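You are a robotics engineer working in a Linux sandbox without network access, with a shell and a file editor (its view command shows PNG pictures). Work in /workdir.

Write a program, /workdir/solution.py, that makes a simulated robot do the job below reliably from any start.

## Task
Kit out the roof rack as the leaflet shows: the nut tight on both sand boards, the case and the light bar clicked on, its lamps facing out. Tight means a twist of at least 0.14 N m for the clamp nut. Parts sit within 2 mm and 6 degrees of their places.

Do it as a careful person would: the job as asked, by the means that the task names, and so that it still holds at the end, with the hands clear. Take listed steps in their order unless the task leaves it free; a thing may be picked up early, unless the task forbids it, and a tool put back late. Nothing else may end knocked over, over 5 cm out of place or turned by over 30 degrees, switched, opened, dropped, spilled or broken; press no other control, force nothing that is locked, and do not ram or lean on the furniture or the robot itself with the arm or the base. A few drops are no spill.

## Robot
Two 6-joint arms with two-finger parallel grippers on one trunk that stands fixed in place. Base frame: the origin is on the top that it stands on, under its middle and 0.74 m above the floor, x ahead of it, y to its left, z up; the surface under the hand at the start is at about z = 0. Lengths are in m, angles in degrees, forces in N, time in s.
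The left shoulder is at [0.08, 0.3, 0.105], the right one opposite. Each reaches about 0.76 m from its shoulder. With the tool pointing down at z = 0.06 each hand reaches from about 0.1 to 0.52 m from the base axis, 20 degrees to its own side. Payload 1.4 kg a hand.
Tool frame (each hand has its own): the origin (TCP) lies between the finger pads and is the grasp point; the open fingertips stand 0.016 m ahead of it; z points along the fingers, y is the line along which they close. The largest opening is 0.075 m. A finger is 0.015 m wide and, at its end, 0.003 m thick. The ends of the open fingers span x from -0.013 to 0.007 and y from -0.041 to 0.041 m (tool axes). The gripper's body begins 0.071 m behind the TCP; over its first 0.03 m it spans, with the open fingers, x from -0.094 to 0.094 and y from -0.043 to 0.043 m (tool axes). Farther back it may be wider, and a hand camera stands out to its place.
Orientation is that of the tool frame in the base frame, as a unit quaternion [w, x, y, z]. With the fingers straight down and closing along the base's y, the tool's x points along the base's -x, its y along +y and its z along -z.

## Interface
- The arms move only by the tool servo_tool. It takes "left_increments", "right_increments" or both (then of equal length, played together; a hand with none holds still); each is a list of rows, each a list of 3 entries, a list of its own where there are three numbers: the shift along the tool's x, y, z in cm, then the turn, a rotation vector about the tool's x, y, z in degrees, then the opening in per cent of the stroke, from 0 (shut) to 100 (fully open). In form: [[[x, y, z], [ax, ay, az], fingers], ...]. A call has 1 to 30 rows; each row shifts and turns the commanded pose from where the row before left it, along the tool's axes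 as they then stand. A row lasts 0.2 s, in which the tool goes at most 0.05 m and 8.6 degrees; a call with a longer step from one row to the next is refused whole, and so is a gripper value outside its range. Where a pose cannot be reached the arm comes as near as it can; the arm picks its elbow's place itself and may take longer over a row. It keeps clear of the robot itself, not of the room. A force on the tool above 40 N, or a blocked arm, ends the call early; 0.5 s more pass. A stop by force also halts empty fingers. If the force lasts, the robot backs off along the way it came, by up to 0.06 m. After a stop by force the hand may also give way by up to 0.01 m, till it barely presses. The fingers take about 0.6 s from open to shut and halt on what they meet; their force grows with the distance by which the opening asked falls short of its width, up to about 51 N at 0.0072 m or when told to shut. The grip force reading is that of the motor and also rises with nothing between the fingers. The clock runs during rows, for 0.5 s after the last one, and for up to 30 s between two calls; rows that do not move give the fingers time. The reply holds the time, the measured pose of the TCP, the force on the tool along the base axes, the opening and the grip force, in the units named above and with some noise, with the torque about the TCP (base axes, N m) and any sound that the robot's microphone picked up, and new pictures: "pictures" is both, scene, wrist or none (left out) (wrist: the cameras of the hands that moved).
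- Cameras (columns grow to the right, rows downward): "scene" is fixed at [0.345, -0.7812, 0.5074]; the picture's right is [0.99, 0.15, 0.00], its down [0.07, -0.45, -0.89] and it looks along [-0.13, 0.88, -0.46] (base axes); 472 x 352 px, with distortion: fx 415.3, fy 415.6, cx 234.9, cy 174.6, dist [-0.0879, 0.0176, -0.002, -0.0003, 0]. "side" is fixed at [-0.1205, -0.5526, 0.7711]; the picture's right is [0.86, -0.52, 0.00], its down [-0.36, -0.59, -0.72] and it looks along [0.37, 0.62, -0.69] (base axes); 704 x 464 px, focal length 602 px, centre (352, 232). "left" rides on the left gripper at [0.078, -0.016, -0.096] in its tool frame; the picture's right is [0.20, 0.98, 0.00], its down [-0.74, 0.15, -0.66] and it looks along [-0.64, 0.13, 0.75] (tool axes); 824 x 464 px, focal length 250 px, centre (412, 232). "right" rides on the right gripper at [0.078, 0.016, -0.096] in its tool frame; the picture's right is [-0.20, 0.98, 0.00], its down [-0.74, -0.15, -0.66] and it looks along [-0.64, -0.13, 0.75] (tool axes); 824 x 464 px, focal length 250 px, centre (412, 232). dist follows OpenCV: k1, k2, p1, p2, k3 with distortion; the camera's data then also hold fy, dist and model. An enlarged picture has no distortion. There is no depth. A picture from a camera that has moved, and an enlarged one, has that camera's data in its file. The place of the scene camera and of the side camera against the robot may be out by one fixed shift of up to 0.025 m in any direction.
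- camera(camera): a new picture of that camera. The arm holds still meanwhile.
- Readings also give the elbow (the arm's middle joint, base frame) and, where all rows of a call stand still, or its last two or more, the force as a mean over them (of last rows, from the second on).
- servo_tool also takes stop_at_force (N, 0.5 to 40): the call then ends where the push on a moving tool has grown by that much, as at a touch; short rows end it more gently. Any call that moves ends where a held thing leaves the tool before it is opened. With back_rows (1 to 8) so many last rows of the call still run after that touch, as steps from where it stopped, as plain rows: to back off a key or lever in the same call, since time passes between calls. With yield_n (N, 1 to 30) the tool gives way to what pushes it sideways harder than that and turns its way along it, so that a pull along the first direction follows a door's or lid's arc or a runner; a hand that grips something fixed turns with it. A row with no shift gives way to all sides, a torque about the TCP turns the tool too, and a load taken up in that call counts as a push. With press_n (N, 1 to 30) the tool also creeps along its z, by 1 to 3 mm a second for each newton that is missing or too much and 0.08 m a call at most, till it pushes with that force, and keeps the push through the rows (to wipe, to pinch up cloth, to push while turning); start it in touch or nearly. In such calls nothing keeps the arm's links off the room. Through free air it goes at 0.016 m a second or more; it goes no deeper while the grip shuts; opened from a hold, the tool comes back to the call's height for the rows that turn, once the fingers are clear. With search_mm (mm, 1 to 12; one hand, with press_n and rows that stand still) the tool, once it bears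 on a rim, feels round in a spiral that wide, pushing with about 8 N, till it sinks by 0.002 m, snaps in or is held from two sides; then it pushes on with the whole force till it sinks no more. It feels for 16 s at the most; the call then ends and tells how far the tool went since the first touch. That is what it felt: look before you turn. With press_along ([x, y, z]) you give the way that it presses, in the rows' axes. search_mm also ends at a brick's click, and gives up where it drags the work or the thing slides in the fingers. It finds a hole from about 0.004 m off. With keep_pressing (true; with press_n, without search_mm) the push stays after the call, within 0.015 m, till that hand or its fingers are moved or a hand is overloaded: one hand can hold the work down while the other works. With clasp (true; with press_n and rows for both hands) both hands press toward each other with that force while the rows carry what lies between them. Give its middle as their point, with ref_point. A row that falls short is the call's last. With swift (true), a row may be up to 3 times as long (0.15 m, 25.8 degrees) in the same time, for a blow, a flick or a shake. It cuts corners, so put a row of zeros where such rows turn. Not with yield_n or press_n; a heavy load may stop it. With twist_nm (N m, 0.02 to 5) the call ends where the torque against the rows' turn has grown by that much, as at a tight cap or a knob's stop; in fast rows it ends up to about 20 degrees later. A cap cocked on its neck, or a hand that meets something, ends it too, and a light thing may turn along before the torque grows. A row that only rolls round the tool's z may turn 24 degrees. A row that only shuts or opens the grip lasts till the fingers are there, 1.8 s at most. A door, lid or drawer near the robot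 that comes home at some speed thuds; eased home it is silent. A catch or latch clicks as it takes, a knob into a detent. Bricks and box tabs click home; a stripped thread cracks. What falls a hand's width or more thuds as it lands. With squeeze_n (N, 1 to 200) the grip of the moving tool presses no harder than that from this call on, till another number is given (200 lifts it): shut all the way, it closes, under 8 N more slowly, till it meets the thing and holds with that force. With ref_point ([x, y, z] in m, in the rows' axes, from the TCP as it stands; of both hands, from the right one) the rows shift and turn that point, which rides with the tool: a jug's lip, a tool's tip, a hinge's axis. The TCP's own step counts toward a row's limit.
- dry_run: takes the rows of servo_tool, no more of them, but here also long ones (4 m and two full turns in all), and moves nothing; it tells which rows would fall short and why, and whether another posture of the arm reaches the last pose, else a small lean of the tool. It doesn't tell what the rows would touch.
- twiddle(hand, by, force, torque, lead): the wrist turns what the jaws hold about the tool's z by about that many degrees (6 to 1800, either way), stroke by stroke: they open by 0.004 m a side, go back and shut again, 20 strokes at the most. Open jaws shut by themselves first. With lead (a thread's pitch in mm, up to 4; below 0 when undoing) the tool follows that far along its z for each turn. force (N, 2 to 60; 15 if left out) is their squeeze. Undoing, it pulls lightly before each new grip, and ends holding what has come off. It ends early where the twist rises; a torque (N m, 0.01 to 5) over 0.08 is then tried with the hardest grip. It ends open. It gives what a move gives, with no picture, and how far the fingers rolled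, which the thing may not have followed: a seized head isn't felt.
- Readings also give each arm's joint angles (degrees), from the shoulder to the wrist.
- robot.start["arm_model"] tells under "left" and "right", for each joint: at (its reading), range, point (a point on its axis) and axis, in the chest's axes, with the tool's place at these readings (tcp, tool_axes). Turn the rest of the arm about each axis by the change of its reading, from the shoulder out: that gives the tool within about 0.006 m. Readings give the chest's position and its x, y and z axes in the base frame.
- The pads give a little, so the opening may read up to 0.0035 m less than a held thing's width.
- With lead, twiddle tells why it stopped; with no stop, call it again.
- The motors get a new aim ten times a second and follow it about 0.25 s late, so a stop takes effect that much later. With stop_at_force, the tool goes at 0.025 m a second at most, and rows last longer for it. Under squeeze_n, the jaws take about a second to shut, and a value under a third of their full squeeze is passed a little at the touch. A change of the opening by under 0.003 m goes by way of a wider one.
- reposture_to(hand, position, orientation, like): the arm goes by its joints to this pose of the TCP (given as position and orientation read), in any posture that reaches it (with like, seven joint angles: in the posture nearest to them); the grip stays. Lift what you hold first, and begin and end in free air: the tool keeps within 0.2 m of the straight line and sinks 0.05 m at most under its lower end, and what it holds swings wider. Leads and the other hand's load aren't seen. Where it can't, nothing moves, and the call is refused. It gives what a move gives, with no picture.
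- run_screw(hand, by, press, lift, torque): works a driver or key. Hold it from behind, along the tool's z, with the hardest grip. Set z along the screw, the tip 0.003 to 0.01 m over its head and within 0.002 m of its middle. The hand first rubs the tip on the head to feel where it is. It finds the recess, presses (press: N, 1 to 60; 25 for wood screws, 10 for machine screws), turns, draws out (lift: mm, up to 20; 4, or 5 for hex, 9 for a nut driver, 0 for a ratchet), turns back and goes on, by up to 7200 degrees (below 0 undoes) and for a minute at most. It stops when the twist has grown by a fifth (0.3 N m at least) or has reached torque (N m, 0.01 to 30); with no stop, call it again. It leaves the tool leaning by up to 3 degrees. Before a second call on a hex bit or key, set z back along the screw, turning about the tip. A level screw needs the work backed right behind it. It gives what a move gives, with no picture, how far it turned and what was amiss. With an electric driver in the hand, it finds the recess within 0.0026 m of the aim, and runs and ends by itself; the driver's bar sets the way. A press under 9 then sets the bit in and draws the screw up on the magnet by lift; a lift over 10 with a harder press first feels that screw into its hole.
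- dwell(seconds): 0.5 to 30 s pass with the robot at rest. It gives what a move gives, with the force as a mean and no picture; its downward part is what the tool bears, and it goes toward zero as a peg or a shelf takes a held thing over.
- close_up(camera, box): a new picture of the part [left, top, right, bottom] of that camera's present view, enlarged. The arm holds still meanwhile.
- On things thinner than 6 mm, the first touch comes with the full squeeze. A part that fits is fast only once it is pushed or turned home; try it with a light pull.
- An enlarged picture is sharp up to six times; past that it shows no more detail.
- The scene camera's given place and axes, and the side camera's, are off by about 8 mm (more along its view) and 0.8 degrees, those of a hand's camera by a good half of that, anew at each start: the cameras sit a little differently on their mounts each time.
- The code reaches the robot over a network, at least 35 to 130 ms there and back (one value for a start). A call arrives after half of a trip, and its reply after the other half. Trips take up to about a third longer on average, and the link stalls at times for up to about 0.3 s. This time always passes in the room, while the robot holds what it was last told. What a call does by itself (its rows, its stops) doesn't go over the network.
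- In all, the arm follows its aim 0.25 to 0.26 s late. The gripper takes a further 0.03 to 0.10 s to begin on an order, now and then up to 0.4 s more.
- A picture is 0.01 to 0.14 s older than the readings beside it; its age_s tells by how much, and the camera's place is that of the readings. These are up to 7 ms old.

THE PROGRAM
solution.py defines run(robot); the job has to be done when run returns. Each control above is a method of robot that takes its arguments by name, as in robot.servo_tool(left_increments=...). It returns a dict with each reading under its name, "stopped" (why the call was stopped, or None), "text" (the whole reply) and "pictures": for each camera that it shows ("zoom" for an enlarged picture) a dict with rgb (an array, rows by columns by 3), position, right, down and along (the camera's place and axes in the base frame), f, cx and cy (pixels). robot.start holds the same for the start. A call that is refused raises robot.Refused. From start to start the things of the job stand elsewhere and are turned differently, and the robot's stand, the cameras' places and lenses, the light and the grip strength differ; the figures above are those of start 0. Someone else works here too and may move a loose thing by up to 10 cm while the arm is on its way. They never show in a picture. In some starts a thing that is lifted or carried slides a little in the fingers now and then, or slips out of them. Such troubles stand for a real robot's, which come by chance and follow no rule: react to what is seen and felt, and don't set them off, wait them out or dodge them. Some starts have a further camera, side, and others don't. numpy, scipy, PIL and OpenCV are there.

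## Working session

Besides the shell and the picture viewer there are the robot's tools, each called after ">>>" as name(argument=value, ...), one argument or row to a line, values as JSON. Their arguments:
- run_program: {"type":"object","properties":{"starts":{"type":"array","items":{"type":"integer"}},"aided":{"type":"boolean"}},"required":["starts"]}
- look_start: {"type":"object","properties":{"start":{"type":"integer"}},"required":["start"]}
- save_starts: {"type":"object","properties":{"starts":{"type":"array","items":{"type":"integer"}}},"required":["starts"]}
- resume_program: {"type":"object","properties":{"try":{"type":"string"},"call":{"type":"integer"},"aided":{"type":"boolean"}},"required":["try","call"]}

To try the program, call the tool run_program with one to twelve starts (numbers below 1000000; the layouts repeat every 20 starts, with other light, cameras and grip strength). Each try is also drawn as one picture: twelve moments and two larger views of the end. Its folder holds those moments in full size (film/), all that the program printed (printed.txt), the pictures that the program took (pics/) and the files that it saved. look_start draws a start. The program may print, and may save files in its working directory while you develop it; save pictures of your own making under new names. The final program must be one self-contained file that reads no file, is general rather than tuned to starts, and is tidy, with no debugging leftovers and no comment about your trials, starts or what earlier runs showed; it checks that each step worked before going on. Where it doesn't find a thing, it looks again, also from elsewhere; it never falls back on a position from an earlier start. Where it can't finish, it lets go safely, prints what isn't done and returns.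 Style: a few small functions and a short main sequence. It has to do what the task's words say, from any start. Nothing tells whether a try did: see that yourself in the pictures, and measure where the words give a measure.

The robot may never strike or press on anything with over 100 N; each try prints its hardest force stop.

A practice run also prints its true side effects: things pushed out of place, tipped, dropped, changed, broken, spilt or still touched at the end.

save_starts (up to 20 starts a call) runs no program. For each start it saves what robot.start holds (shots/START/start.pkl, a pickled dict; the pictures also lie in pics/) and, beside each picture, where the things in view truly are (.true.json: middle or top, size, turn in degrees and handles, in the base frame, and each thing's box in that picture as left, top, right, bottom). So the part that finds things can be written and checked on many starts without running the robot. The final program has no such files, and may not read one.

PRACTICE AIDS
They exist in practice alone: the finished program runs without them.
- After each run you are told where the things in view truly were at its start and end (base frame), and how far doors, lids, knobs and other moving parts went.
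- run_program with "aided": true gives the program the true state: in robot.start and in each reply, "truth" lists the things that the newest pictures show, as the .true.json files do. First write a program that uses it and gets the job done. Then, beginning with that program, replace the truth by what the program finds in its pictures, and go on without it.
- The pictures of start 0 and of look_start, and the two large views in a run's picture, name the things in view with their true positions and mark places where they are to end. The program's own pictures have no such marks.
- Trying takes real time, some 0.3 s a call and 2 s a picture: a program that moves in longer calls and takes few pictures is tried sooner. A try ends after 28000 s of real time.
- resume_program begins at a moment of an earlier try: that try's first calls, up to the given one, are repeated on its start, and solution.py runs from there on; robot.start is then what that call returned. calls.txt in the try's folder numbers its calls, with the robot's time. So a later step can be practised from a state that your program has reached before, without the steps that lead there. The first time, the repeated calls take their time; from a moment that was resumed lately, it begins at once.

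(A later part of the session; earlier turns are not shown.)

```bash
cd /workdir; cat src/a_geom.py src/b_vision.py
```

```text
from collections import namedtuple
from functools import cache, cached_property
from itertools import islice, product, takewhile

import cv2
import numpy as np
from scipy.optimize import least_squares
from scipy.spatial.transform import Rotation

# Lengths are in mm and angles in degrees. A pose is a 4 x 4 matrix.

# ---------------------------------------------------------------- geometry


def pose(shift=(0, 0, 0), turn=(0, 0, 0)):
    T = np.eye(4)
    T[:3, :3], T[:3, 3] = cv2.Rodrigues(np.radians(turn))[0], shift
    return T


def rigid(axes, metres):
    T = np.eye(4)
    T[:3, :3], T[:3, 3] = Rotation.from_matrix(axes).as_matrix(), np.multiply(metres, 1000)
    return T


def upright(x, y, z=0, yaw=0):
    return pose((x, y, z), (0, 0, yaw))


def twist(T):
    """The shift and the turn of a pose, as six numbers."""
    return np.r_[T[:3, 3], np.degrees(Rotation.from_matrix(T[:3, :3]).as_rotvec())]


def inv(T):
    return np.linalg.inv(T)


def apply(T, points):
    return np.asarray(points, float) @ T[:3, :3].T + T[:3, 3]


def unit(v):
    return v / (np.linalg.norm(v, axis=-1, keepdims=True) + 1e-12)


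def dot(a, b):
    return (a * b).sum(-1)


def yaw_of(T):
    return np.degrees(np.arctan2(T[1, 0], T[0, 0]))


def tilt_of(T):
    return np.degrees(np.arccos(np.clip(T[2, 2], -1, 1)))


def levelled(T):
    """The pose with a slight tilt taken out, so that one of its axes is plumb."""
    axis = T[:3, np.abs(T[2, :3]).argmax()]
    turn = np.degrees(np.cross(axis * np.sign(axis[2]), (0, 0, 1)))
    return pose(T[:3, 3], turn) @ pose(-T[:3, 3]) @ T if np.linalg.norm(turn) < 7 else T


def apart(A, B):
    return np.linalg.norm(A[:2, 3] - B[:2, 3])


def off(T, goal):
    """How far a pose is from a goal: sideways, in height, and in its turn."""
    miss = twist(inv(goal) @ T)
    return np.array([np.hypot(*miss[:2]), abs(miss[2]), np.linalg.norm(miss[3:])])


def wrap(angle, period=360):
    return (angle + period / 2) % period - period / 2


def rect(w, l, z, x=0, y=0):
    return np.array([(x + i * w / 2, y + j * l / 2, z) for i, j in ((-1, -1), (1, -1), (1, 1), (-1, 1))])


def panel(w, low, high, x, y):
    return np.array([(x - w / 2, y, low), (x + w / 2, y, low), (x + w / 2, y, high), (x - w / 2, y, high)])


def circle(d, z, x=0, y=0, n=24):
    a = np.arange(n) * 2 * np.pi / n
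    r = d / (1 + np.cos(np.pi / n))
    return np.c_[x + r * np.cos(a), y + r * np.sin(a), np.full(n, z)]


# ------------------------------------------------------------ shape models

# A tone tells how the logarithm of red, green and blue rises into a surface.
LIGHT, DARK = (.4, .4, .4), (-.4, -.4, -.4)
RED, GREEN, BLUE, YELLOW = (1, -.5, -.5), (-1, 2, -1), (-1, 0, 1), (1, 1, -2)
ANY = (0, 0, 0)


class Shape:
    """Convex solids, which hide things, and points along the edges that a camera can find."""

    def __init__(self, spacing=2.0):
        self.spacing = spacing
        self.solids, self.rings, self.rows = [], [], np.zeros((0, 17))

    def edge(self, a, b, face, other, tone, radius=0, owner=-1):
        n = max(1, int(np.linalg.norm(b - a) / self.spacing + .37))
        points = a + np.outer((np.arange(n) + .5) / n, b - a)
        rest = np.r_[unit(b - a), face, other, tone, radius, owner]
        self.rows = np.vstack([self.rows, np.c_[points, np.tile(rest, (n, 1))]])

    def solid(self, rings, tone=None, radius=0):
        """A solid through a stack of rings, grown by a radius; with a tone, its outline is sought."""
        rings = np.array(rings, float)
        middle, after = rings.mean((0, 1)), np.roll(rings, -1, 1)
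        sides = unit(np.cross(after[1:] - rings[:-1], rings[1:] - after[:-1]))
        sides *= np.sign(dot(sides, rings[1:] - middle))[..., None]
        caps = [unit(np.cross(r, np.roll(r, -1, 0)).sum(0)) for r in (rings[0], rings[-1])]
        caps = [c * np.sign(c @ (r[0] - middle)) for c, r in zip(caps, (rings[0], rings[-1]))]
        bands = [np.broadcast_to(caps[0], sides[0].shape), *sides, np.broadcast_to(caps[1], sides[0].shape)]
        for i, j in np.ndindex(rings.shape[:2]) if tone else ():
            style = tone, radius, len(self.solids)
            self.edge(rings[i, j], after[i, j], bands[i][j], bands[i + 1][j], *style)
            if i:
                self.edge(rings[i - 1, j], rings[i, j], bands[i][j - 1], bands[i][j], *style)
        normals, corners = np.vstack([*sides, caps]), rings.reshape(-1, 3)
        self.solids.append((normals, (normals @ corners.T).max(1) + radius, tone))
        self.rings.append(rings + radius * np.sign(rings - middle))
        return self

    def box(self, w, l, low, high, tone=None, radius=0, x=0, y=0):
        w, l = w - 2 * radius, l - 2 * radius
        return self.solid([rect(w, l, low + radius, x, y), rect(w, l, high - radius, x, y)], tone, radius)

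    def post(self, d, low, high, tone=None, x=0, y=0, n=24):
        return self.solid([circle(d, low, x, y, n), circle(d, high, x, y, n)], tone)

    def patch(self, ring, tone, face=(0, 0, 1)):
        """The border of a flat patch on a face."""
        for a, b in zip(ring, np.roll(ring, -1, 0)):
            out = unit(np.cross(b - a, face))
            self.edge(a, b, face, out * np.sign(out @ (a - ring.mean(0))), tone)
        return self

    def hoop(self, d, z, way, tone):
        """The upper (way 1) or lower (way -1) border of a band round a post."""
        ring = circle(d, z)
        for a, b in zip(ring, np.roll(ring, -1, 0)):
            self.edge(a, b, unit((a + b) * (1, 1, 0)), (0, 0, way), tone)
        return self

    @cached_property
    def skin(self):
        """Points all over the sides of the solids."""
        points = []
        for rings in self.rings:
            step = max(6, np.ptp(rings) / 14)
            for low, high in zip(rings, rings[1:]):
                for ring in np.linspace(low, high, 2 + int(np.abs(high - low).max() / step)):
                    points += [np.linspace(a, b, 1 + int(np.abs(b - a).max() / step), endpoint=False)
                               for a, b in zip(ring, np.roll(ring, -1, 0))]
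        return np.vstack(points)

    @cached_property
    def bounds(self):
        corners = np.vstack([rings.reshape(-1, 3) for rings in self.rings])
        return np.array([corners.min(0), corners.max(0)])

    @cached_property
    def crate(self):
        """One solid round the whole shape."""
        return np.vstack([-np.eye(3), np.eye(3)]), np.r_[-self.bounds[0], self.bounds[1]], None

    def lying(self, turn):
        """The pose in which the shape lies on z = 0 after a turn, with its middle over the origin."""
        skin = apply(pose(turn=turn), self.skin)
        return pose(-np.r_[skin.mean(0)[:2], skin[:, 2].min()], turn)

    def distance(self, points, most=40):
        """How near the points come to the solids; below zero inside."""
        points = points[((points > self.bounds[0] - most) & (points < self.bounds[1] + most)).all(1)]
        return min((points @ normals.T - offsets).max(1).min(initial=most) for normals, offsets, _ in self.solids)


def entry(solid, eye, points, margin=0):
    """Where the rays from the eye enter a solid, as a share of the way to the points."""
    normals, offsets, _ = solid
    rate = normals @ (points - eye).T
    share = (offsets + margin - normals @ eye)[:, None] / np.where(rate == 0, 1e-9, rate)
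    enter, leave = np.where(rate < 0, share, 0).max(0), np.where(rate < 0, np.inf, share).min(0)
    return np.where(enter < leave, enter, np.inf)


# ------------------------------------------------------------------ vision

CELL = 2
TABLE_GRID = np.stack(np.broadcast_arrays(*np.ogrid[-130:680:CELL, -660:660:CELL], 15.), -1)
Fit = namedtuple("Fit", "pose share support seen")


class View:
    """A picture, the pose of its camera, and the shapes (with poses) that may hide things in it.

    In a lenient view an edge of the wrong tone counts too, though for less."""

    def __init__(self, picture, camera, screens=(), lenient=False):
        self.rgb = cv2.GaussianBlur(picture["rgb"].astype(np.float32), (0, 0), .6)
        self.log = np.log(self.rgb + 10)
        self.f, self.centre = float(picture["f"]), np.array([picture["cx"], picture["cy"]]) - .5
        self.size = np.array(self.rgb.shape[1::-1])
        self.camera, self.screens, self.lenient, self.slopes = camera, list(screens), lenient, {}

    def pixels(self, points):
        c = apply(inv(self.camera), points)
        return c[..., :2] / np.maximum(c[..., 2:], 1) * self.f + self.centre

    def shows(self, pixels, border=3):
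        return ((pixels > border) & (pixels < self.size - 1 - border)).all(-1)

    def hidden(self, points, margin=1.5, tones=None):
        """Which points lie behind a screen or, if their tone is red, in front of a red one."""
        hidden = np.zeros(len(points), bool)
        for shape, T in self.screens:
            eye, local = apply(inv(T), self.camera[:3, 3]), apply(inv(T), points)
            near = np.flatnonzero(np.isfinite(entry(shape.crate, eye, local, margin)))
            for solid in shape.solids if len(near) else ():
                hidden[near] |= entry(solid, eye, local[near], margin) < 1
                if tones is not None and solid[2] == RED:
                    hidden |= np.isfinite(entry(solid, eye, local)) & np.equal(tones, RED).all(-1)
        return hidden

    def tone_at(self, points, tone):
        return np.median(cv2.remap(self.log, np.float32([self.pixels(points)]), None, cv2.INTER_LINEAR) @ tone)

    def slope(self, tone, blur):
        """The way in which a tone rises across the blurred picture; a sharp rise counts little more than a clear one."""
        if (tone, blur) not in self.slopes:
            level = cv2.GaussianBlur(self.log @ np.float32(tone if any(tone) else LIGHT), (0, 0), blur)
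            down, right = np.gradient(level * 2.5 * blur)
            self.slopes[tone, blur] = np.dstack([right, down]) / (np.hypot(right, down) + .2)[..., None]
        return self.slopes[tone, blur]

    def from_above(self, grid=TABLE_GRID):
        """The picture laid out on a grid, and the cells that it shows well."""
        pixels, coarse = self.pixels(grid), grid[1::3, 1::3]
        shown = self.shows(pixels[1::3, 1::3], 6) & (unit(coarse - self.camera[:3, 3])[..., 2] < -.5)
        shown[shown] = ~self.hidden(coarse[shown], 4, RED)
        plan = cv2.remap(self.log, np.float32(pixels), None, cv2.INTER_LINEAR, borderMode=cv2.BORDER_REPLICATE)
        return plan, shown.repeat(3, 0).repeat(3, 1)


def blobs(plan, shown, tone, width, count):
    """The table's spots, narrower than the width, that stand out most in a tone: each as a pose along its length."""
    level, window = cv2.GaussianBlur(plan @ np.float32(tone), (0, 0), 1), np.ones((width // CELL | 1,) * 2)
    rise = np.where(shown, level - cv2.dilate(cv2.erode(np.where(shown, level, 99), window), window), 0)
    for _ in range(count):
        peak = rise.argmax()
        if rise.flat[peak] < .15:
            return
        labels = cv2.connectedComponents(np.uint8(rise > .6 * rise.flat[peak]))[1]
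        blob = labels == labels.flat[peak]
        rise[cv2.dilate(np.uint8(blob), np.ones((9, 9))) > 0] = 0
        (x, y), sides, yaw = cv2.minAreaRect(np.float32(TABLE_GRID[blob][:, :2]))
        yield upright(x, y, 0, yaw + 90 * (sides[1] > sides[0])), max(sides) + CELL


def rounds(plan, shown, radii, count):
    """The table's spots round which edges run at each of the radii."""
    slope = (np.dstack(np.gradient(plan.mean(2))) @ (1, 1j)) ** 2
    slope /= np.abs(slope) + .0015
    ray, level = np.indices((15, 15)).transpose(1, 2, 0) @ (CELL, CELL * 1j) - CELL * (7 + 7j), shown
    for radius in radii:
        band = np.exp(-.5 * (np.abs(ray) - radius) ** 2)
        ring = band / band.sum() * np.exp(2j * np.angle(ray))
        level = np.minimum(level, cv2.filter2D(slope.real, -1, ring.real) + cv2.filter2D(slope.imag, -1, ring.imag))
    for _ in range(count):
        x, y, _ = TABLE_GRID.reshape(-1, 3)[level.argmax()]
        level[np.hypot(TABLE_GRID[..., 0] - x, TABLE_GRID[..., 1] - y) < 15] = 0
        yield upright(x, y)


class Outline:
    """The points of a shape's edges that a view shows with the shape at pose T."""

    def __init__(self, view, shape, T):
        eye, rows = apply(inv(T), view.camera[:3, 3]), shape.rows
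        front, other = (dot(rows[:, :3] - eye, rows[:, k:k + 3]) < 0 for k in (6, 9))
        index = np.flatnonzero(np.where(rows[:, 16] < 0, front, front != other))
        point, along, face, other, tone, radius, owner = np.split(rows[index], [3, 6, 9, 12, 15, 16], 1)
        across = np.cross(along, unit(point - eye))
        out = unit(across) * np.sign(dot(across, other + face * (owner >= 0)))[:, None]
        point = point + radius * out
        probe = point + .5 * np.where(owner < 0, face, out)
        keep = np.ones(len(point), bool)
        for i, solid in enumerate(shape.solids):
            share = entry(solid, eye, probe)
            alike = (owner[:, 0] >= 0) & (solid[2] is None or (tone == solid[2]).all(1))
            keep &= (owner[:, 0] == i) | (share > 1) & ~(alike & np.isfinite(share))
        whole = keep.sum()
        keep &= view.shows(view.pixels(apply(T, point))) & ~view.hidden(apply(T, probe), tones=tone)
        self.view, self.index, self.tone, self.seen = view, index[keep], tone[keep], keep.sum() / max(whole, 1)
        self.point, self.out = apply(T, point[keep]), out[keep] @ T[:3, :3].T
        flat = self.out @ view.camera[:3, :2]
        self.pixel, self.normal = view.pixels(self.point), unit(flat)
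        self.gain = view.f / apply(inv(view.camera), self.point)[:, 2] / np.linalg.norm(flat, axis=1)
        self.weight = np.linalg.norm(across[keep], axis=1) ** 2

    def slopes(self, frame):
        """How far each point moves along its normal, in pixels, with shifts and turns in a frame."""
        point, out = apply(inv(frame), self.point), self.out @ frame[:3, :3]
        return self.gain[:, None] * np.c_[out, np.radians(np.cross(point, out))]

    def crossings(self, reach):
        """Along each point's normal: the offsets of the picture's edges, and how well each suits."""
        steps, side = np.arange(-reach - 2, reach + 3), self.normal[:, ::-1] * (1, -1)
        grid = self.pixel[:, None] + steps[:, None] * self.normal[:, None]
        rgb = np.mean([cv2.remap(self.view.rgb, np.float32(grid + k * side[:, None]), None, cv2.INTER_LINEAR,
                                 borderMode=cv2.BORDER_REPLICATE) for k in (-1.5, 0, 1.5)], 0)
        sharp = np.linalg.norm(rgb[:, 2:] - rgb[:, :-2], axis=2)
        before, here, after = sharp[:, :-2], sharp[:, 1:-1], sharp[:, 2:]
        rise = np.log(rgb[:, :-4] + 10) - np.log(rgb[:, 4:] + 10)
        step, contrast = dot(rise, self.tone[:, None]), np.abs(rise).mean(2) * 2
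        step = np.where(self.tone.any(1)[:, None], np.maximum(step, np.minimum(contrast, .13 * self.view.lenient)), contrast)
        suit = np.maximum(step - .04, 0) / (np.abs(step) + .2) * ((here >= before) & (here > after))
        return steps[2:-2] + np.clip((after - before) / (4 * here - 2 * before - 2 * after + 1e-6), -.5, .5), suit


def search(view, shape, T, spread, frame, tries=400):
    """Of many poses spread round T in a frame, the one whose outline best follows the blurred picture."""
    line = Outline(view, shape, T)
    if len(line.point) < 8:
        return T, 0
    few = np.arange(0, len(line.point), 1 + len(line.point) // 120)
    points, tones, normals, weights = apply(inv(frame), line.point[few]), line.tone[few], line.normal[few], line.weight[few]
    span = min(np.median(np.linalg.norm(line.slopes(frame) * spread, axis=1)) / 2.5, np.ptp(line.pixel) / 8)
    random, best, sight = np.random.default_rng(0), np.zeros((1, 6)), inv(view.camera) @ frame
    for shrink in (1, .4, .15):
        moves = np.vstack([best, best[random.integers(len(best), size=tries)]
                           + random.normal(size=(tries, 6)) * spread * shrink])
        turns = sight[:3, :3] @ Rotation.from_rotvec(np.radians(moves[:, 3:])).as_matrix()
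        x, y, z = np.float32(turns.swapaxes(0, 1) @ points.T + apply(sight, moves[:, :3]).T[..., None])
        u, v = (c * (view.f / np.maximum(z, 1)) + float(centre) for c, centre in zip((x, y), view.centre))
        blur, score = 2 ** round(np.log2(np.clip(span * shrink ** .6, 1, 8))), 0
        for tone in {tuple(t) for t in tones}:
            own = (tones == tone).all(1)
            slope = cv2.remap(view.slope(tone, blur), u[:, own], v[:, own], cv2.INTER_NEAREST)
            step = -slope[..., 0] * normals[own, 0] - slope[..., 1] * normals[own, 1]
            score = score + (step if any(tone) else np.abs(step)) @ weights[own]
        score = score / weights.sum() - .004 * ((moves / spread) ** 2).sum(1)
        best = moves[np.argsort(-score)[:8]]
    return frame @ pose(best[0, :3], best[0, 3:]) @ inv(frame) @ T, score.max()


def refine(view, shape, T, prior, spread, frame, reaches=(8, 4, 2)):
    """Fits a pose to a view's edges, held to the prior by its spread in a frame.

    The fit tells the share of the seen outline that lies on fitting edges, how many points do, and how much is seen."""
    firmness = np.diag(1 / np.square(spread))
    for reach in reaches:
        line = Outline(view, shape, T)
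        if len(line.point) < 8:
            return Fit(T, 0, 0, 0)
        J, (offsets, suit) = line.slopes(frame), line.crossings(reach + 1)
        move, strayed, each = np.zeros(6), twist(inv(frame) @ T @ inv(prior) @ frame), np.arange(len(J))
        for width in reach * np.array([.8, .6, .45, .35, .3]):
            misses = offsets - (J @ move)[:, None]
            best = (suit * np.exp(-.5 * (misses / (width + .5)) ** 2)).argmax(1)
            miss, found = misses[each, best], suit[each, best]
            w = line.weight * found / (1 + (miss / width) ** 2) ** 2 / (1 + width ** 2)
            move += np.linalg.solve(J.T * w @ J + firmness, J.T @ (w * miss) - firmness @ (strayed + move))
        T = frame @ pose(move[:3], move[3:]) @ inv(frame) @ T
    support = line.weight @ ((np.abs(miss) < np.maximum(1.2, line.gain / 4)) & (found > .15))
    return Fit(T, support / line.weight.sum(), support, line.seen)


def match(view, shape, guesses, spread, frame=None, tries=1000, restarts=0):
    """The best fit of a shape near any of the guesses; the spread counts in a frame, or about the guess.

    While no fit is good, it starts again from scattered poses."""
    starts, random, spread = [], np.random.default_rng(0), np.array(spread)
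    for guess in guesses:
        about = upright(*guess[:3, 3]) if frame is None else frame
        starts.append((*search(view, shape, guess, spread, about, tries), guess, about))
    starts.sort(key=lambda start: -start[1])
    best = max((refine(view, shape, T, guess, spread, about) for T, _, guess, about in starts[:3]), key=evidence)
    for k in range(restarts):
        _, _, guess, about = starts[k % len(starts)]
        if k < len(starts):
            fit = refine(view, shape, guess, guess, spread, about, (4, 3, 2))
        elif best.share < max(.93 - k / 60, .76):
            T = about @ pose(*(random.normal(size=6) * spread * min(k / 20, 1.3)).reshape(2, 3)) @ inv(about) @ guess
            T = search(view, shape, T, spread / 4, about, 100)[0] if k % 2 else T
            fit = refine(view, shape, T, guess, spread, about, (12, 6, 3, 2))
        best = max(best, fit, key=evidence)
    return best


def evidence(fit):
    """The points on fitting edges less those that are not."""
    return fit.support * (2 - 1 / max(fit.share, .01))
```

```bash
cd /workdir; cat src/c_models.py src/d_arm.py
```

```text
# ------------------------------------------------------- the robot's shapes


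@cache
def fingers(width):
    shape = Shape()
    for side in (1, -1):
        rings = [[(x, side * (width / 2 + y), z) for x, y in ((6, inner), (6, outer), (back, thin), (back, inner))]
                 for z, back, inner, outer, thin in ((15.7, -6, 0, 2.8, 2), (-10.2, -28.7, .75, 7.4, 3),
                                                     (-71, -84.3, 4.8, 32.9, 6))]
        shape.solid(rings[:2], DARK).solid(rings[1:], DARK)
    shape.rows = shape.rows[shape.rows[:, 2] > -40]
    return shape.box(100, 100, -130, -71, x=-25)


WRIST = (Shape().box(110, 92, -101, -68, x=-39).box(10, 92, -70, -56, x=-89).post(165, -240, -135, x=-44, n=12)
         .solid([rect(30, 60, -92, 77), rect(44, 60, -120, 82)]))
TRUNK = (Shape().post(100, 0, 40, n=12).post(76, 0, 100, n=12).solid([circle(50, 90, n=8), circle(56, 500, -150, n=8)])
         .solid([circle(84, 0, 60, 300, 12), circle(112, 150, 60, 300, 12)])
         .solid([circle(84, 0, 60, -300, 12), circle(112, 150, 60, -300, 12)]))

# -------------------------------------------------------- the job's shapes
# The rack's frame: on the table under the stud, with y towards the light bar and x across the deck.

DECK = 30
WELLS = (24.2, 42.2, -8, -114), (24.2, 42.2, 36, -114), (39.2, 51.2, 78, -56)
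RING = 90, -118
PEGS = (77.8, 3.2), (77.8, 47.3), (0, 91.8), (84.2, 91.8)


def rack_shape(slats):
    shape = Shape(2.5)
    for w, l, x, y in WELLS:
        shape.patch(rect(w, l, 39.6, x, y), LIGHT).patch(rect(w - 6.2, l - 6.2, 38, x, y), DARK)
        shape.box(w, l, DECK, 37.5, x=x, y=y)
    shape.patch(circle(21.4, 41.5, *RING), LIGHT).patch(circle(14.7, 39.9, *RING), DARK)
    shape.post(21.5, DECK, 38, None, *RING, 8)
    for y, top, spot in ((-38, 48, 2.6), (0, 57, 4.1), (38, 48, 2.6)):
        shape.patch(rect(23.8, 11.9, 34, 0, y), LIGHT).box(25, 13, DECK, 33.9, y=y)
        shape.patch(circle(spot, top, 0, y, 8), LIGHT).post(7, 34, top - 1, y=y, n=8)
    for x, y in PEGS:
        shape.patch(circle(3.2, 33.8, x, y, 8), LIGHT)
    for x, y in product((-34.1, 118), (-156.2, 116.2)):
        shape.patch(circle(6.8, 10.3, x, y, 12), BLUE)
    shape.spacing = 8
    for x in 42 + 11.39 * np.arange(-6, 7) if slats else ():
        for side in (1, -1):
            ends = np.array([(x + 1.22 * side, y, 29.4) for y in (-135, 95)])
            shape.edge(*ends, (0, 0, 1), (side, 0, 0), DARK)
    shape.spacing = 4
    shape.box(163.6, 254, 25.7, 28.5, DARK, x=42, y=-19.3).box(175.3, 288.2, .4, 8.3, YELLOW, x=41.9, y=-20)
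    shape.box(150, 240, 8, 26, x=42, y=-20).box(162, 5, 38, 43, x=42, y=-143.5)
    return shape.box(5, 215, 38, 43, x=-36.5, y=-38).box(5, 215, 38, 43, x=120.5, y=-38)


def board_shape():
    shape = Shape().box(112, 32, .6, 5.6, RED, .5)
    for x in (-38, 0, 38):
        shape.patch(circle(7, 5.55, x, 0, 12), DARK)
    return shape


def nut_shape():
    shape = Shape(1.5).solid([circle(19.55, .6), circle(19.55, 11.2)], ANY)
    return shape.patch(circle(18.8, 12), ANY).patch(circle(8.7, 12, n=16), ANY)


def bar_shape():
    """Its glossy ends mirror the table, so its length is taken from its top and its stripe."""
    shape = Shape(3).box(127.6, 15.5, 0, 20.2, DARK)
    shape.patch(rect(128, 15, 20.2), DARK).patch(rect(122.2, 5.25, 20.9, 0, 5.7), YELLOW)
    y, z, along, owner = shape.rows[:, [1, 2, 3, 16]].T
    lengthwise = (np.abs(along) > .9) & ((owner == 0) & ((y < 0) | (z < 1)) | (z > 20.5))
    ends = shape.rows[(np.abs(along) < .1) & (owner < 0)]
    shape.rows = np.vstack([shape.rows[lengthwise], ends, ends[ends[:, 2] > 20.5].repeat(4, 0)])
    return shape.box(122, 2, 6, 17, y=8)


def case_shape():
    shape = Shape().box(70.1, 44.1, 0, 22, YELLOW, .8).box(71.9, 45.8, 22, 30.5, YELLOW, 2.7)
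    for x, y in product((-20, 20), (-23, 23)):
        shape.patch(panel(6, 15.4, 27.6, x, y), DARK, (0, np.sign(y), 0))
    return shape


def cool_box_shape():
    shape = Shape(1.5).box(43.7, 31.3, .2, 27, BLUE, 1.8).box(45, 33, 25.4, 32.3, LIGHT, 2)
    for x, y in product((-11, 11), (-16.7, 16.7)):
        shape.patch(panel(5.9, 20.1, 28.4, x, y), DARK, (0, np.sign(y), 0))
    return shape


def can_shape(tone):
    side = (-15.75, 1.4), (15.75, 1.4), (15.75, 33.3), (7.15, 38.7), (-15.75, 38.7)
    shape = Shape(1.5).solid([[(x, y, z) for x, z in side] for y in (-6.9, 6.9)], tone, 1.4)
    cap = [apply(pose((14.9, 0, 40.9), (0, 33, 0)), circle(6.8, z, n=16)) for z in (-4.7, 0)]
    return shape.box(22, 15, 39, 47.5, x=-5).solid(cap, DARK)


def extinguisher_shape():
    shape = Shape(1.5).solid([circle(d, z) for d, z in ((13, 0), (14, .7), (14, 30.1), (12.2, 34), (6, 36.5))], RED)
    shape.rows = shape.rows[np.abs(shape.rows[:, 2] - 20) > 7.5]
    shape.hoop(14, 14.2, 1, RED).hoop(14, 25.9, -1, RED).post(5.6, 35, 41.5, n=8)
    return shape.box(9.7, 2.2, 43.2, 44.6, DARK, x=2)


def leaflet_shape():
    face = np.array([(0, -210, 1), (0, 210, 1), (134, 210, 265), (134, -210, 265)])
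    shape = Shape(8).solid([rect(190, 416, 0, 97), rect(2, 416, 260, 135)])
    return shape.patch(face, LIGHT, unit(np.array([-265, 0, 134])))


RACK_ROUGH, RACK, LEAFLET = rack_shape(False), rack_shape(True), leaflet_shape()
BOARD_REST = Shape().box(136, 64, -14, -11).box(8, 64, -11, 0, x=-21).box(8, 64, -11, 0, x=21)
Grip = namedtuple("Grip", "yaws width height along merit", defaults=(0, 0))


class Part:
    """A part of the kit. In its own frame it stands on z = 0 with its length along x.

    place: its pose on the rack; turns: the yaws at which it looks the same; entry: how far above its place it
    meets its mount; grips: the ways to hold it, with the height of the fingertips and their place along it;
    squeeze: the force to hold it with; thread: how far above its place it rests before it is screwed down."""

    def __init__(self, name, shape, tones, place, turns, entry, grips, squeeze=30, clicks=False, thread=0):
        self.name, self.shape, self.tones, self.place, self.turns = name, shape, tones, upright(*place), turns
        self.entry, self.grips, self.squeeze, self.clicks, self.thread = entry, grips, squeeze, clicks, thread
        self.size, self.over = np.ptp(shape.bounds, axis=0), shape.bounds[1, 2] - grips[0].height + 7
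        self.doubts = (0,) if len(turns) > 1 else (0, 180) if self.size[0] > 25 else range(0, 360, 15)
        self.stands = [np.eye(4)]
        self.sides = [shape.lying((turn, 0, 0)) for turn in (90, -90) if self.size[2] > .9 * self.size[1]]
        self.pose, self.done, self.fallen = None, False, False
        self.mistaken, self.used, self.looks, self.searches = [], [], 0, 0

    @property
    def places(self):
        return [self.place @ upright(0, 0, 0, turn) for turn in self.turns]

    @property
    def rests(self):
        """The ways in which it may lie: once it may have fallen, also on its sides."""
        return self.stands + self.sides if self.fallen else self.stands

    @property
    def leans(self):
        """The angles at which the hand may lean against its z."""
        steep = (60, 75, 90, 105, 120) if tilt_of(self.pose) > 30 else ()
        return 0, 12, 22, 30, 34, 38, 43, 46, *steep


def kit():
    """The parts in the leaflet's order."""
    any_way, sides, ends = range(0, 360, 30), (0, 180), (90, 270)
    can_grips = [Grip(sides, 16.6, 20), Grip(ends, 34.3, 20, merit=-1), Grip(ends, 34.3, 28, merit=-2)]
    board_grips = [Grip(sides, 31.7, -3, merit=10), *(Grip(sides, 31.7, 1.5, x, -abs(x) / 10) for x in (0, -19, 19))]
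    boards = [Part(f"{nth} sand board", board_shape(), [RED], (0, 0, z, 90), (0, 180), 57 - z, board_grips)
              for nth, z in (("first", 34), ("second", 40))]
    for board in boards:
        board.stands.insert(0, upright(0, 0, 14))
    return boards + [
        Part("clamp nut", nut_shape(), [], (0, 0, 46, 0), any_way, 11, [Grip(any_way, 19.5, 3)], thread=5.5),
        Part("light bar", bar_shape(), [YELLOW, DARK], (42.1, 91.9, DECK, 0), (0,), 5, [Grip(sides, 16, 9)], 30, True),
        Part("cargo case", case_shape(), [YELLOW], (77.8, 25.2, DECK, 90), (0, 180), 5, [Grip(sides, 45.8, 13)], 14, True),
        Part("cool box", cool_box_shape(), [BLUE, LIGHT], (78, -56, DECK, 90), (0, 180), 10,
             [Grip(sides, 33, 16), Grip(ends, 45, 16, merit=-1)], 14),
        Part("green jerry can", can_shape(GREEN), [GREEN], (36, -114, DECK, 90), (0,), 10, can_grips, 20),
        Part("red jerry can", can_shape(RED), [RED], (-8, -114, DECK, 90), (0,), 10, can_grips, 20),
        Part("extinguisher", extinguisher_shape(), [RED], (*RING, DECK, -90), (0,), 12, [Grip(any_way, 14, 18)], 20)]


# -------------------------------------------------------------------- arms

DOWN = pose(turn=(0, 180, 0))
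STROKE = 75
LEAST_BEND = 27  # A straighter elbow sets the arm swinging.
MOVING = [0, 1, 3, 4, 5, 6]
BACK_OFF = np.array([1.2, -1.3, -1.5, 2, .8, 1])
HAND_BALLS = np.array([(84, 21, -122, 18), (-40, 0, -108, 72), (-36, 0, -190, 71), (0, 48, -42, 18), (0, -48, -42, 18),
                       (-84, 51, -60, 20), (-84, -51, -60, 20), (-10, 30, -9, 12), (-10, -30, -9, 12)])
BODY_RODS = np.array([(0, 0, 90, -135, 0, 410, 19), (0, 0, 0, 0, 0, 56, 54), (60, -300, 0, 0, 0, 56, 68),
                      (60, 300, 0, 0, 0, 56, 84), (73, 315, 105, 0, 0, 264, 50)])
Held = namedtuple("Held", "part pose width clicked")


class Trouble(Exception):
    """A step did not work."""


def raised(T, height):
    return pose((0, 0, height)) @ T


def backed(T, distance):
    return T @ pose((0, 0, -distance))


def gap(points, radii, rods):
    """The least distance between balls and rods; a rod is given by its start, its way and its radius."""
    reach, ways = points[:, None] - rods[:, :3], rods[:, 3:6]
    reach -= ways * np.clip(dot(reach, ways) / dot(ways, ways), 0, 1)[..., None]
    return (np.linalg.norm(reach, axis=2) - radii - rods[:, 6]).min()


def camera_pose(picture):
    return rigid(np.transpose([picture[axis] for axis in ("right", "down", "along")]), picture["position"])


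class Arm:
    """One arm with its gripper and camera. Its poses are true ones: the readings with the joints' offsets."""

    def __init__(self, robot, side):
        self.robot, self.side, self.opening, self.held, self.barred = robot, side, STROKE, None, []
        model, chest = robot.start["arm_model"][side], robot.start["chest position"]
        self.zero, self.limits, points, axes = (np.array(model[k])[MOVING] for k in ("at", "range", "point", "axis"))
        self.points, self.axes, self.offsets = (points + chest) * 1000, unit(axes), np.zeros(6)
        self.at_zero = rigid(np.transpose(model["tool_axes"]), np.add(model["tcp"], chest))
        self.limits[2, 0] = LEAST_BEND
        self.base, self.inward = self.points[0, :2], -np.sign(self.points[0, 1])
        self.take(robot.start)
        self.picture = robot.start["pictures"][side]
        given, here = inv(self.tool) @ camera_pose(self.picture), np.eye(4)
        seen = match(View(self.picture, given), fingers(STROKE), [here], (5, 4, 5, .4, .4, .4), here)
        self.mount = inv(seen.pose) @ given

    def take(self, reply):
        """Keeps a reply's readings."""
        read = {key[len(self.side) + 1:]: value for key, value in reply.items() if key.startswith(self.side)}
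        tool = rigid(Rotation.from_quat(np.roll(read["orientation"], -1)).as_matrix(), read["position"])
        self.joints = self.converge(tool, np.array(read["joint angles"])[MOVING])[0]
        self.reply, self.width = reply, read["width"] * 1000
        return reply

    @property
    def tool(self):
        return self.pose_at(self.joints)

    def pose_at(self, joints):
        return self.forward(joints + self.offsets)[0]

    def forward(self, joints):
        """The tool's pose at these joint angles, how it moves with each of them, and where the joints are."""
        T, points, axes = np.eye(4), np.zeros((6, 3)), np.zeros((6, 3))
        for i, (point, axis) in enumerate(zip(self.points, self.axes)):
            points[i], axes[i] = apply(T, point), T[:3, :3] @ axis
            turn = pose(turn=axis * (joints[i] - self.zero[i]))
            turn[:3, 3] = point - turn[:3, :3] @ point
            T = T @ turn
        T = T @ self.at_zero
        return T, np.c_[np.radians(np.cross(axes, T[:3, 3] - points)), axes].T, points

    def converge(self, T, joints):
        for _ in range(15):
            now, slopes, _ = self.forward(joints)
            error = np.r_[T[:3, 3] - now[:3, 3], twist(T @ inv(now))[3:]]
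            if np.abs(error).max() < .01:
                return joints, True
            step = np.linalg.solve(slopes.T @ slopes + 1e-3 * np.eye(6), slopes.T @ error)
            joints = joints + step * min(1, 30 / np.abs(step).max())
        return joints, False

    def bearing(self, T):
        return np.degrees(np.arctan2(*(T[:2, 3] - self.base)[::-1]))

    def limbs(self, joints):
        """The middles of the hand's balls and of the joints, mirrored to the robot's right side."""
        (tool, _, points), mirror = self.forward(joints), (1, self.inward, 1)
        return apply(tool, HAND_BALLS[:, :3] * mirror) * mirror, points * mirror

    def room(self, joints):
        """How far the hand and the forearm keep from the rest of the robot, and from poses that were barred."""
        hand, (_, shoulder, elbow, wrist, *_) = self.limbs(joints)
        return min(gap(hand, HAND_BALLS[:, 3:], np.vstack([BODY_RODS, np.r_[shoulder, elbow - shoulder, 44]])),
                   gap(np.linspace(elbow, wrist, 7), 33, BODY_RODS[:1]),
                   *(max(0, np.linalg.norm(hand - barred, axis=1).max() - 25) for barred in self.barred))

    def bar(self, joints):
        self.barred.append(self.limbs(joints)[0])

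    def slack(self, joints):
        """How far the joints are from their limits, or from bringing the hand too near the robot."""
        return min(*joints - self.limits[:, 0], *self.limits[:, 1] - joints, self.room(joints) / 2 + 2)

    def solve(self, T, margin=3):
        """The joint readings for a pose of the tool; None if it is out of reach."""
        swing, roll = self.bearing(T), wrap(yaw_of(T @ DOWN) - self.bearing(T))
        if np.linalg.norm(backed(T, 250)[:2, 3] - self.base) > 540:
            return None
        joints, reached = self.converge(T, np.r_[swing * self.axes[0, 2], self.zero[1:5], roll * self.axes[5, 2]])
        return joints - self.offsets if reached and self.slack(joints - self.offsets) > margin else None

    def polar(self, bearing, radius, z, roll=0, lean=0):
        """A pose of the tool about the arm's base; the bearing and the roll count inward."""
        swing = upright(*self.base, 0, bearing * self.inward)
        return swing @ pose((radius, 0, z), (0, -lean, 0)) @ upright(0, 0, 0, roll * self.inward) @ DOWN

    def path(self, stations, stride, start):
        """Joint angles in small steps from a start through the stations."""
        path = []
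        for before, after in zip((start, *stations), stations):
            move = twist(inv(self.pose_at(before)) @ self.pose_at(after))
            size = max(np.abs(after - before).max(), np.linalg.norm(move[3:]), np.linalg.norm(move[:3]) / 5)
            path += list(np.linspace(before, after, 2 + int(size / stride))[1:])
        return path

    def increments(self, rows):
        return {self.side + "_increments": [[list(row[:3] / 10), list(row[3:]), 100 * self.opening / STROKE]
                                            for row in rows]}

    def servo(self, rows, **options):
        """Plays rows of shifts and turns, and tells why the arm was stopped, if it was."""
        for i in range(0, len(rows), 30):
            reply = self.take(self.robot.servo_tool(**self.increments(rows[i:i + 30]), **options))
            if self.held and any(sound in reply["text"] for sound in ("snap", "click")):
                self.held = self.held._replace(clicked=True)
            if self.held and (self.width < self.held.width - 5 or "left the tool" in reply["text"]):
                part, self.held = self.held.part, None
                part.pose, part.fallen = upright(*self.tool[:2, 3], DECK), True
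                raise Trouble(f"the {part.name} slipped out of the fingers")
            if "would meet" in reply["text"]:
                self.bar(self.joints)
                raise Trouble(f"the {self.side} arm would meet the robot")
            if reply["stopped"]:
                return reply["stopped"]
        return None

    def move(self, stations, stride=8, start=None):
        """Moves the command as from the start, by default the present joints, through the stations."""
        if any(joints is None for joints in stations):
            raise Trouble("a pose is out of reach")
        start, rows = self.joints if start is None else start, []
        for move in self.steps([start, *self.path(stations, stride, start)]):
            pieces = 1 + int(max(np.linalg.norm(move[:3]) / 49, np.linalg.norm(move[3:]) / 8.5))
            rows += [move / pieces] * pieces
        if stopped := self.servo(rows):
            raise Trouble(f"the {self.side} arm was stopped: {stopped}")

    def steps(self, path):
        poses = [self.forward(joints)[0] for joints in path]
        return [twist(inv(before) @ after) for before, after in zip(poses, poses[1:])]

    def passes(self, stations):
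        """Whether the arm can go through the stations without meeting the robot."""
        path = [self.joints, *self.path(stations, 8, self.joints)]
        rows = self.steps(path[:-1:1 + len(path) // 30] + path[-1:])
        return min(map(self.room, path)) > 35 or "would meet" not in self.robot.dry_run(**self.increments(rows))["text"]

    def line(self, T):
        """Stations along the straight way to a pose, as far as the arm reaches."""
        move = twist(inv(self.tool) @ T)
        shares = np.linspace(0, 1, 2 + int(np.linalg.norm(move[:3]) / 15))[1:]
        stations = (self.solve(self.tool @ pose(move[:3] * share, move[3:] * share), .3) for share in shares)
        return list(takewhile(lambda joints: joints is not None, stations)) or [None]

    def withdraw(self, T):
        """Goes straight to a pose above, making up for what the joints' friction holds back."""
        for _ in range(2):
            if T[2, 3] - self.tool[2, 3] > 9:
                self.move(self.line(T), 3)

    def settle(self, T, tolerance):
        """Brings the tool over a pose, coming down the same way each time so that the joints' friction acts alike."""
        goal = self.solve(T, .3)
        if goal is None:
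            raise Trouble("a pose is out of reach")
        back = np.clip(goal + BACK_OFF, *(self.limits + (.3, -.3)).T)
        for trust in (1, 1, .6, .5, .4, .4):
            self.move([back, back, goal], 1.5, goal + trust * (self.joints - goal))
            if np.linalg.norm((self.tool - T)[:3, 3] * (1, 1, .3)) < tolerance:
                break

    def grip(self, opening):
        self.opening = min(opening, STROKE)
        self.servo([np.zeros(6)] * 3)

    def squeeze(self, force):
        self.opening = 0
        self.servo([np.zeros(6)] * 8, squeeze_n=force)

    def press(self, force, rows):
        self.servo([np.zeros(6)] * rows, press_n=force, press_along=list(-self.tool[2, :3]))

    def shoot(self, points=None):
        """A new picture with the arm at rest; with points, enlarged to the part of the view that holds them."""
        for seconds in (.5, .7, 1, 1.5, 2, 3):
            before = self.tool
            self.take(self.robot.dwell(seconds=seconds))
            if np.linalg.norm((self.tool - before)[:3, 3]) < .8:
                break
        return Shot(self, self.joints, round(self.width), self.photograph(points))

    def photograph(self, points):
        if points is None:
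            return self.robot.camera(camera=self.side)["pictures"][self.side]
        whole = View(self.picture, self.tool @ self.mount)
        pixels = np.clip(whole.pixels(points), 0, whole.size)
        half = whole.size / 2 * np.clip(((np.ptp(pixels, axis=0) + 20) / whole.size).max(), .2, 1)
        middle = np.clip((pixels.min(0) + pixels.max(0)) / 2, half, whole.size - half)
        box = [int(edge) for edge in (*middle - half, *middle + half)]
        return self.robot.close_up(camera=self.side, box=box)["pictures"]["zoom"]


class Shot:
    """A picture with the state of the arm that took it."""

    def __init__(self, arm, joints, width, picture):
        self.arm, self.joints, self.width, self.picture = arm, joints, width, picture

    @property
    def tool(self):
        return self.arm.pose_at(self.joints)

    def view(self, screens=(), lenient=False):
        return View(self.picture, self.tool @ self.arm.mount, [(fingers(self.width), self.tool), *screens], lenient)
```

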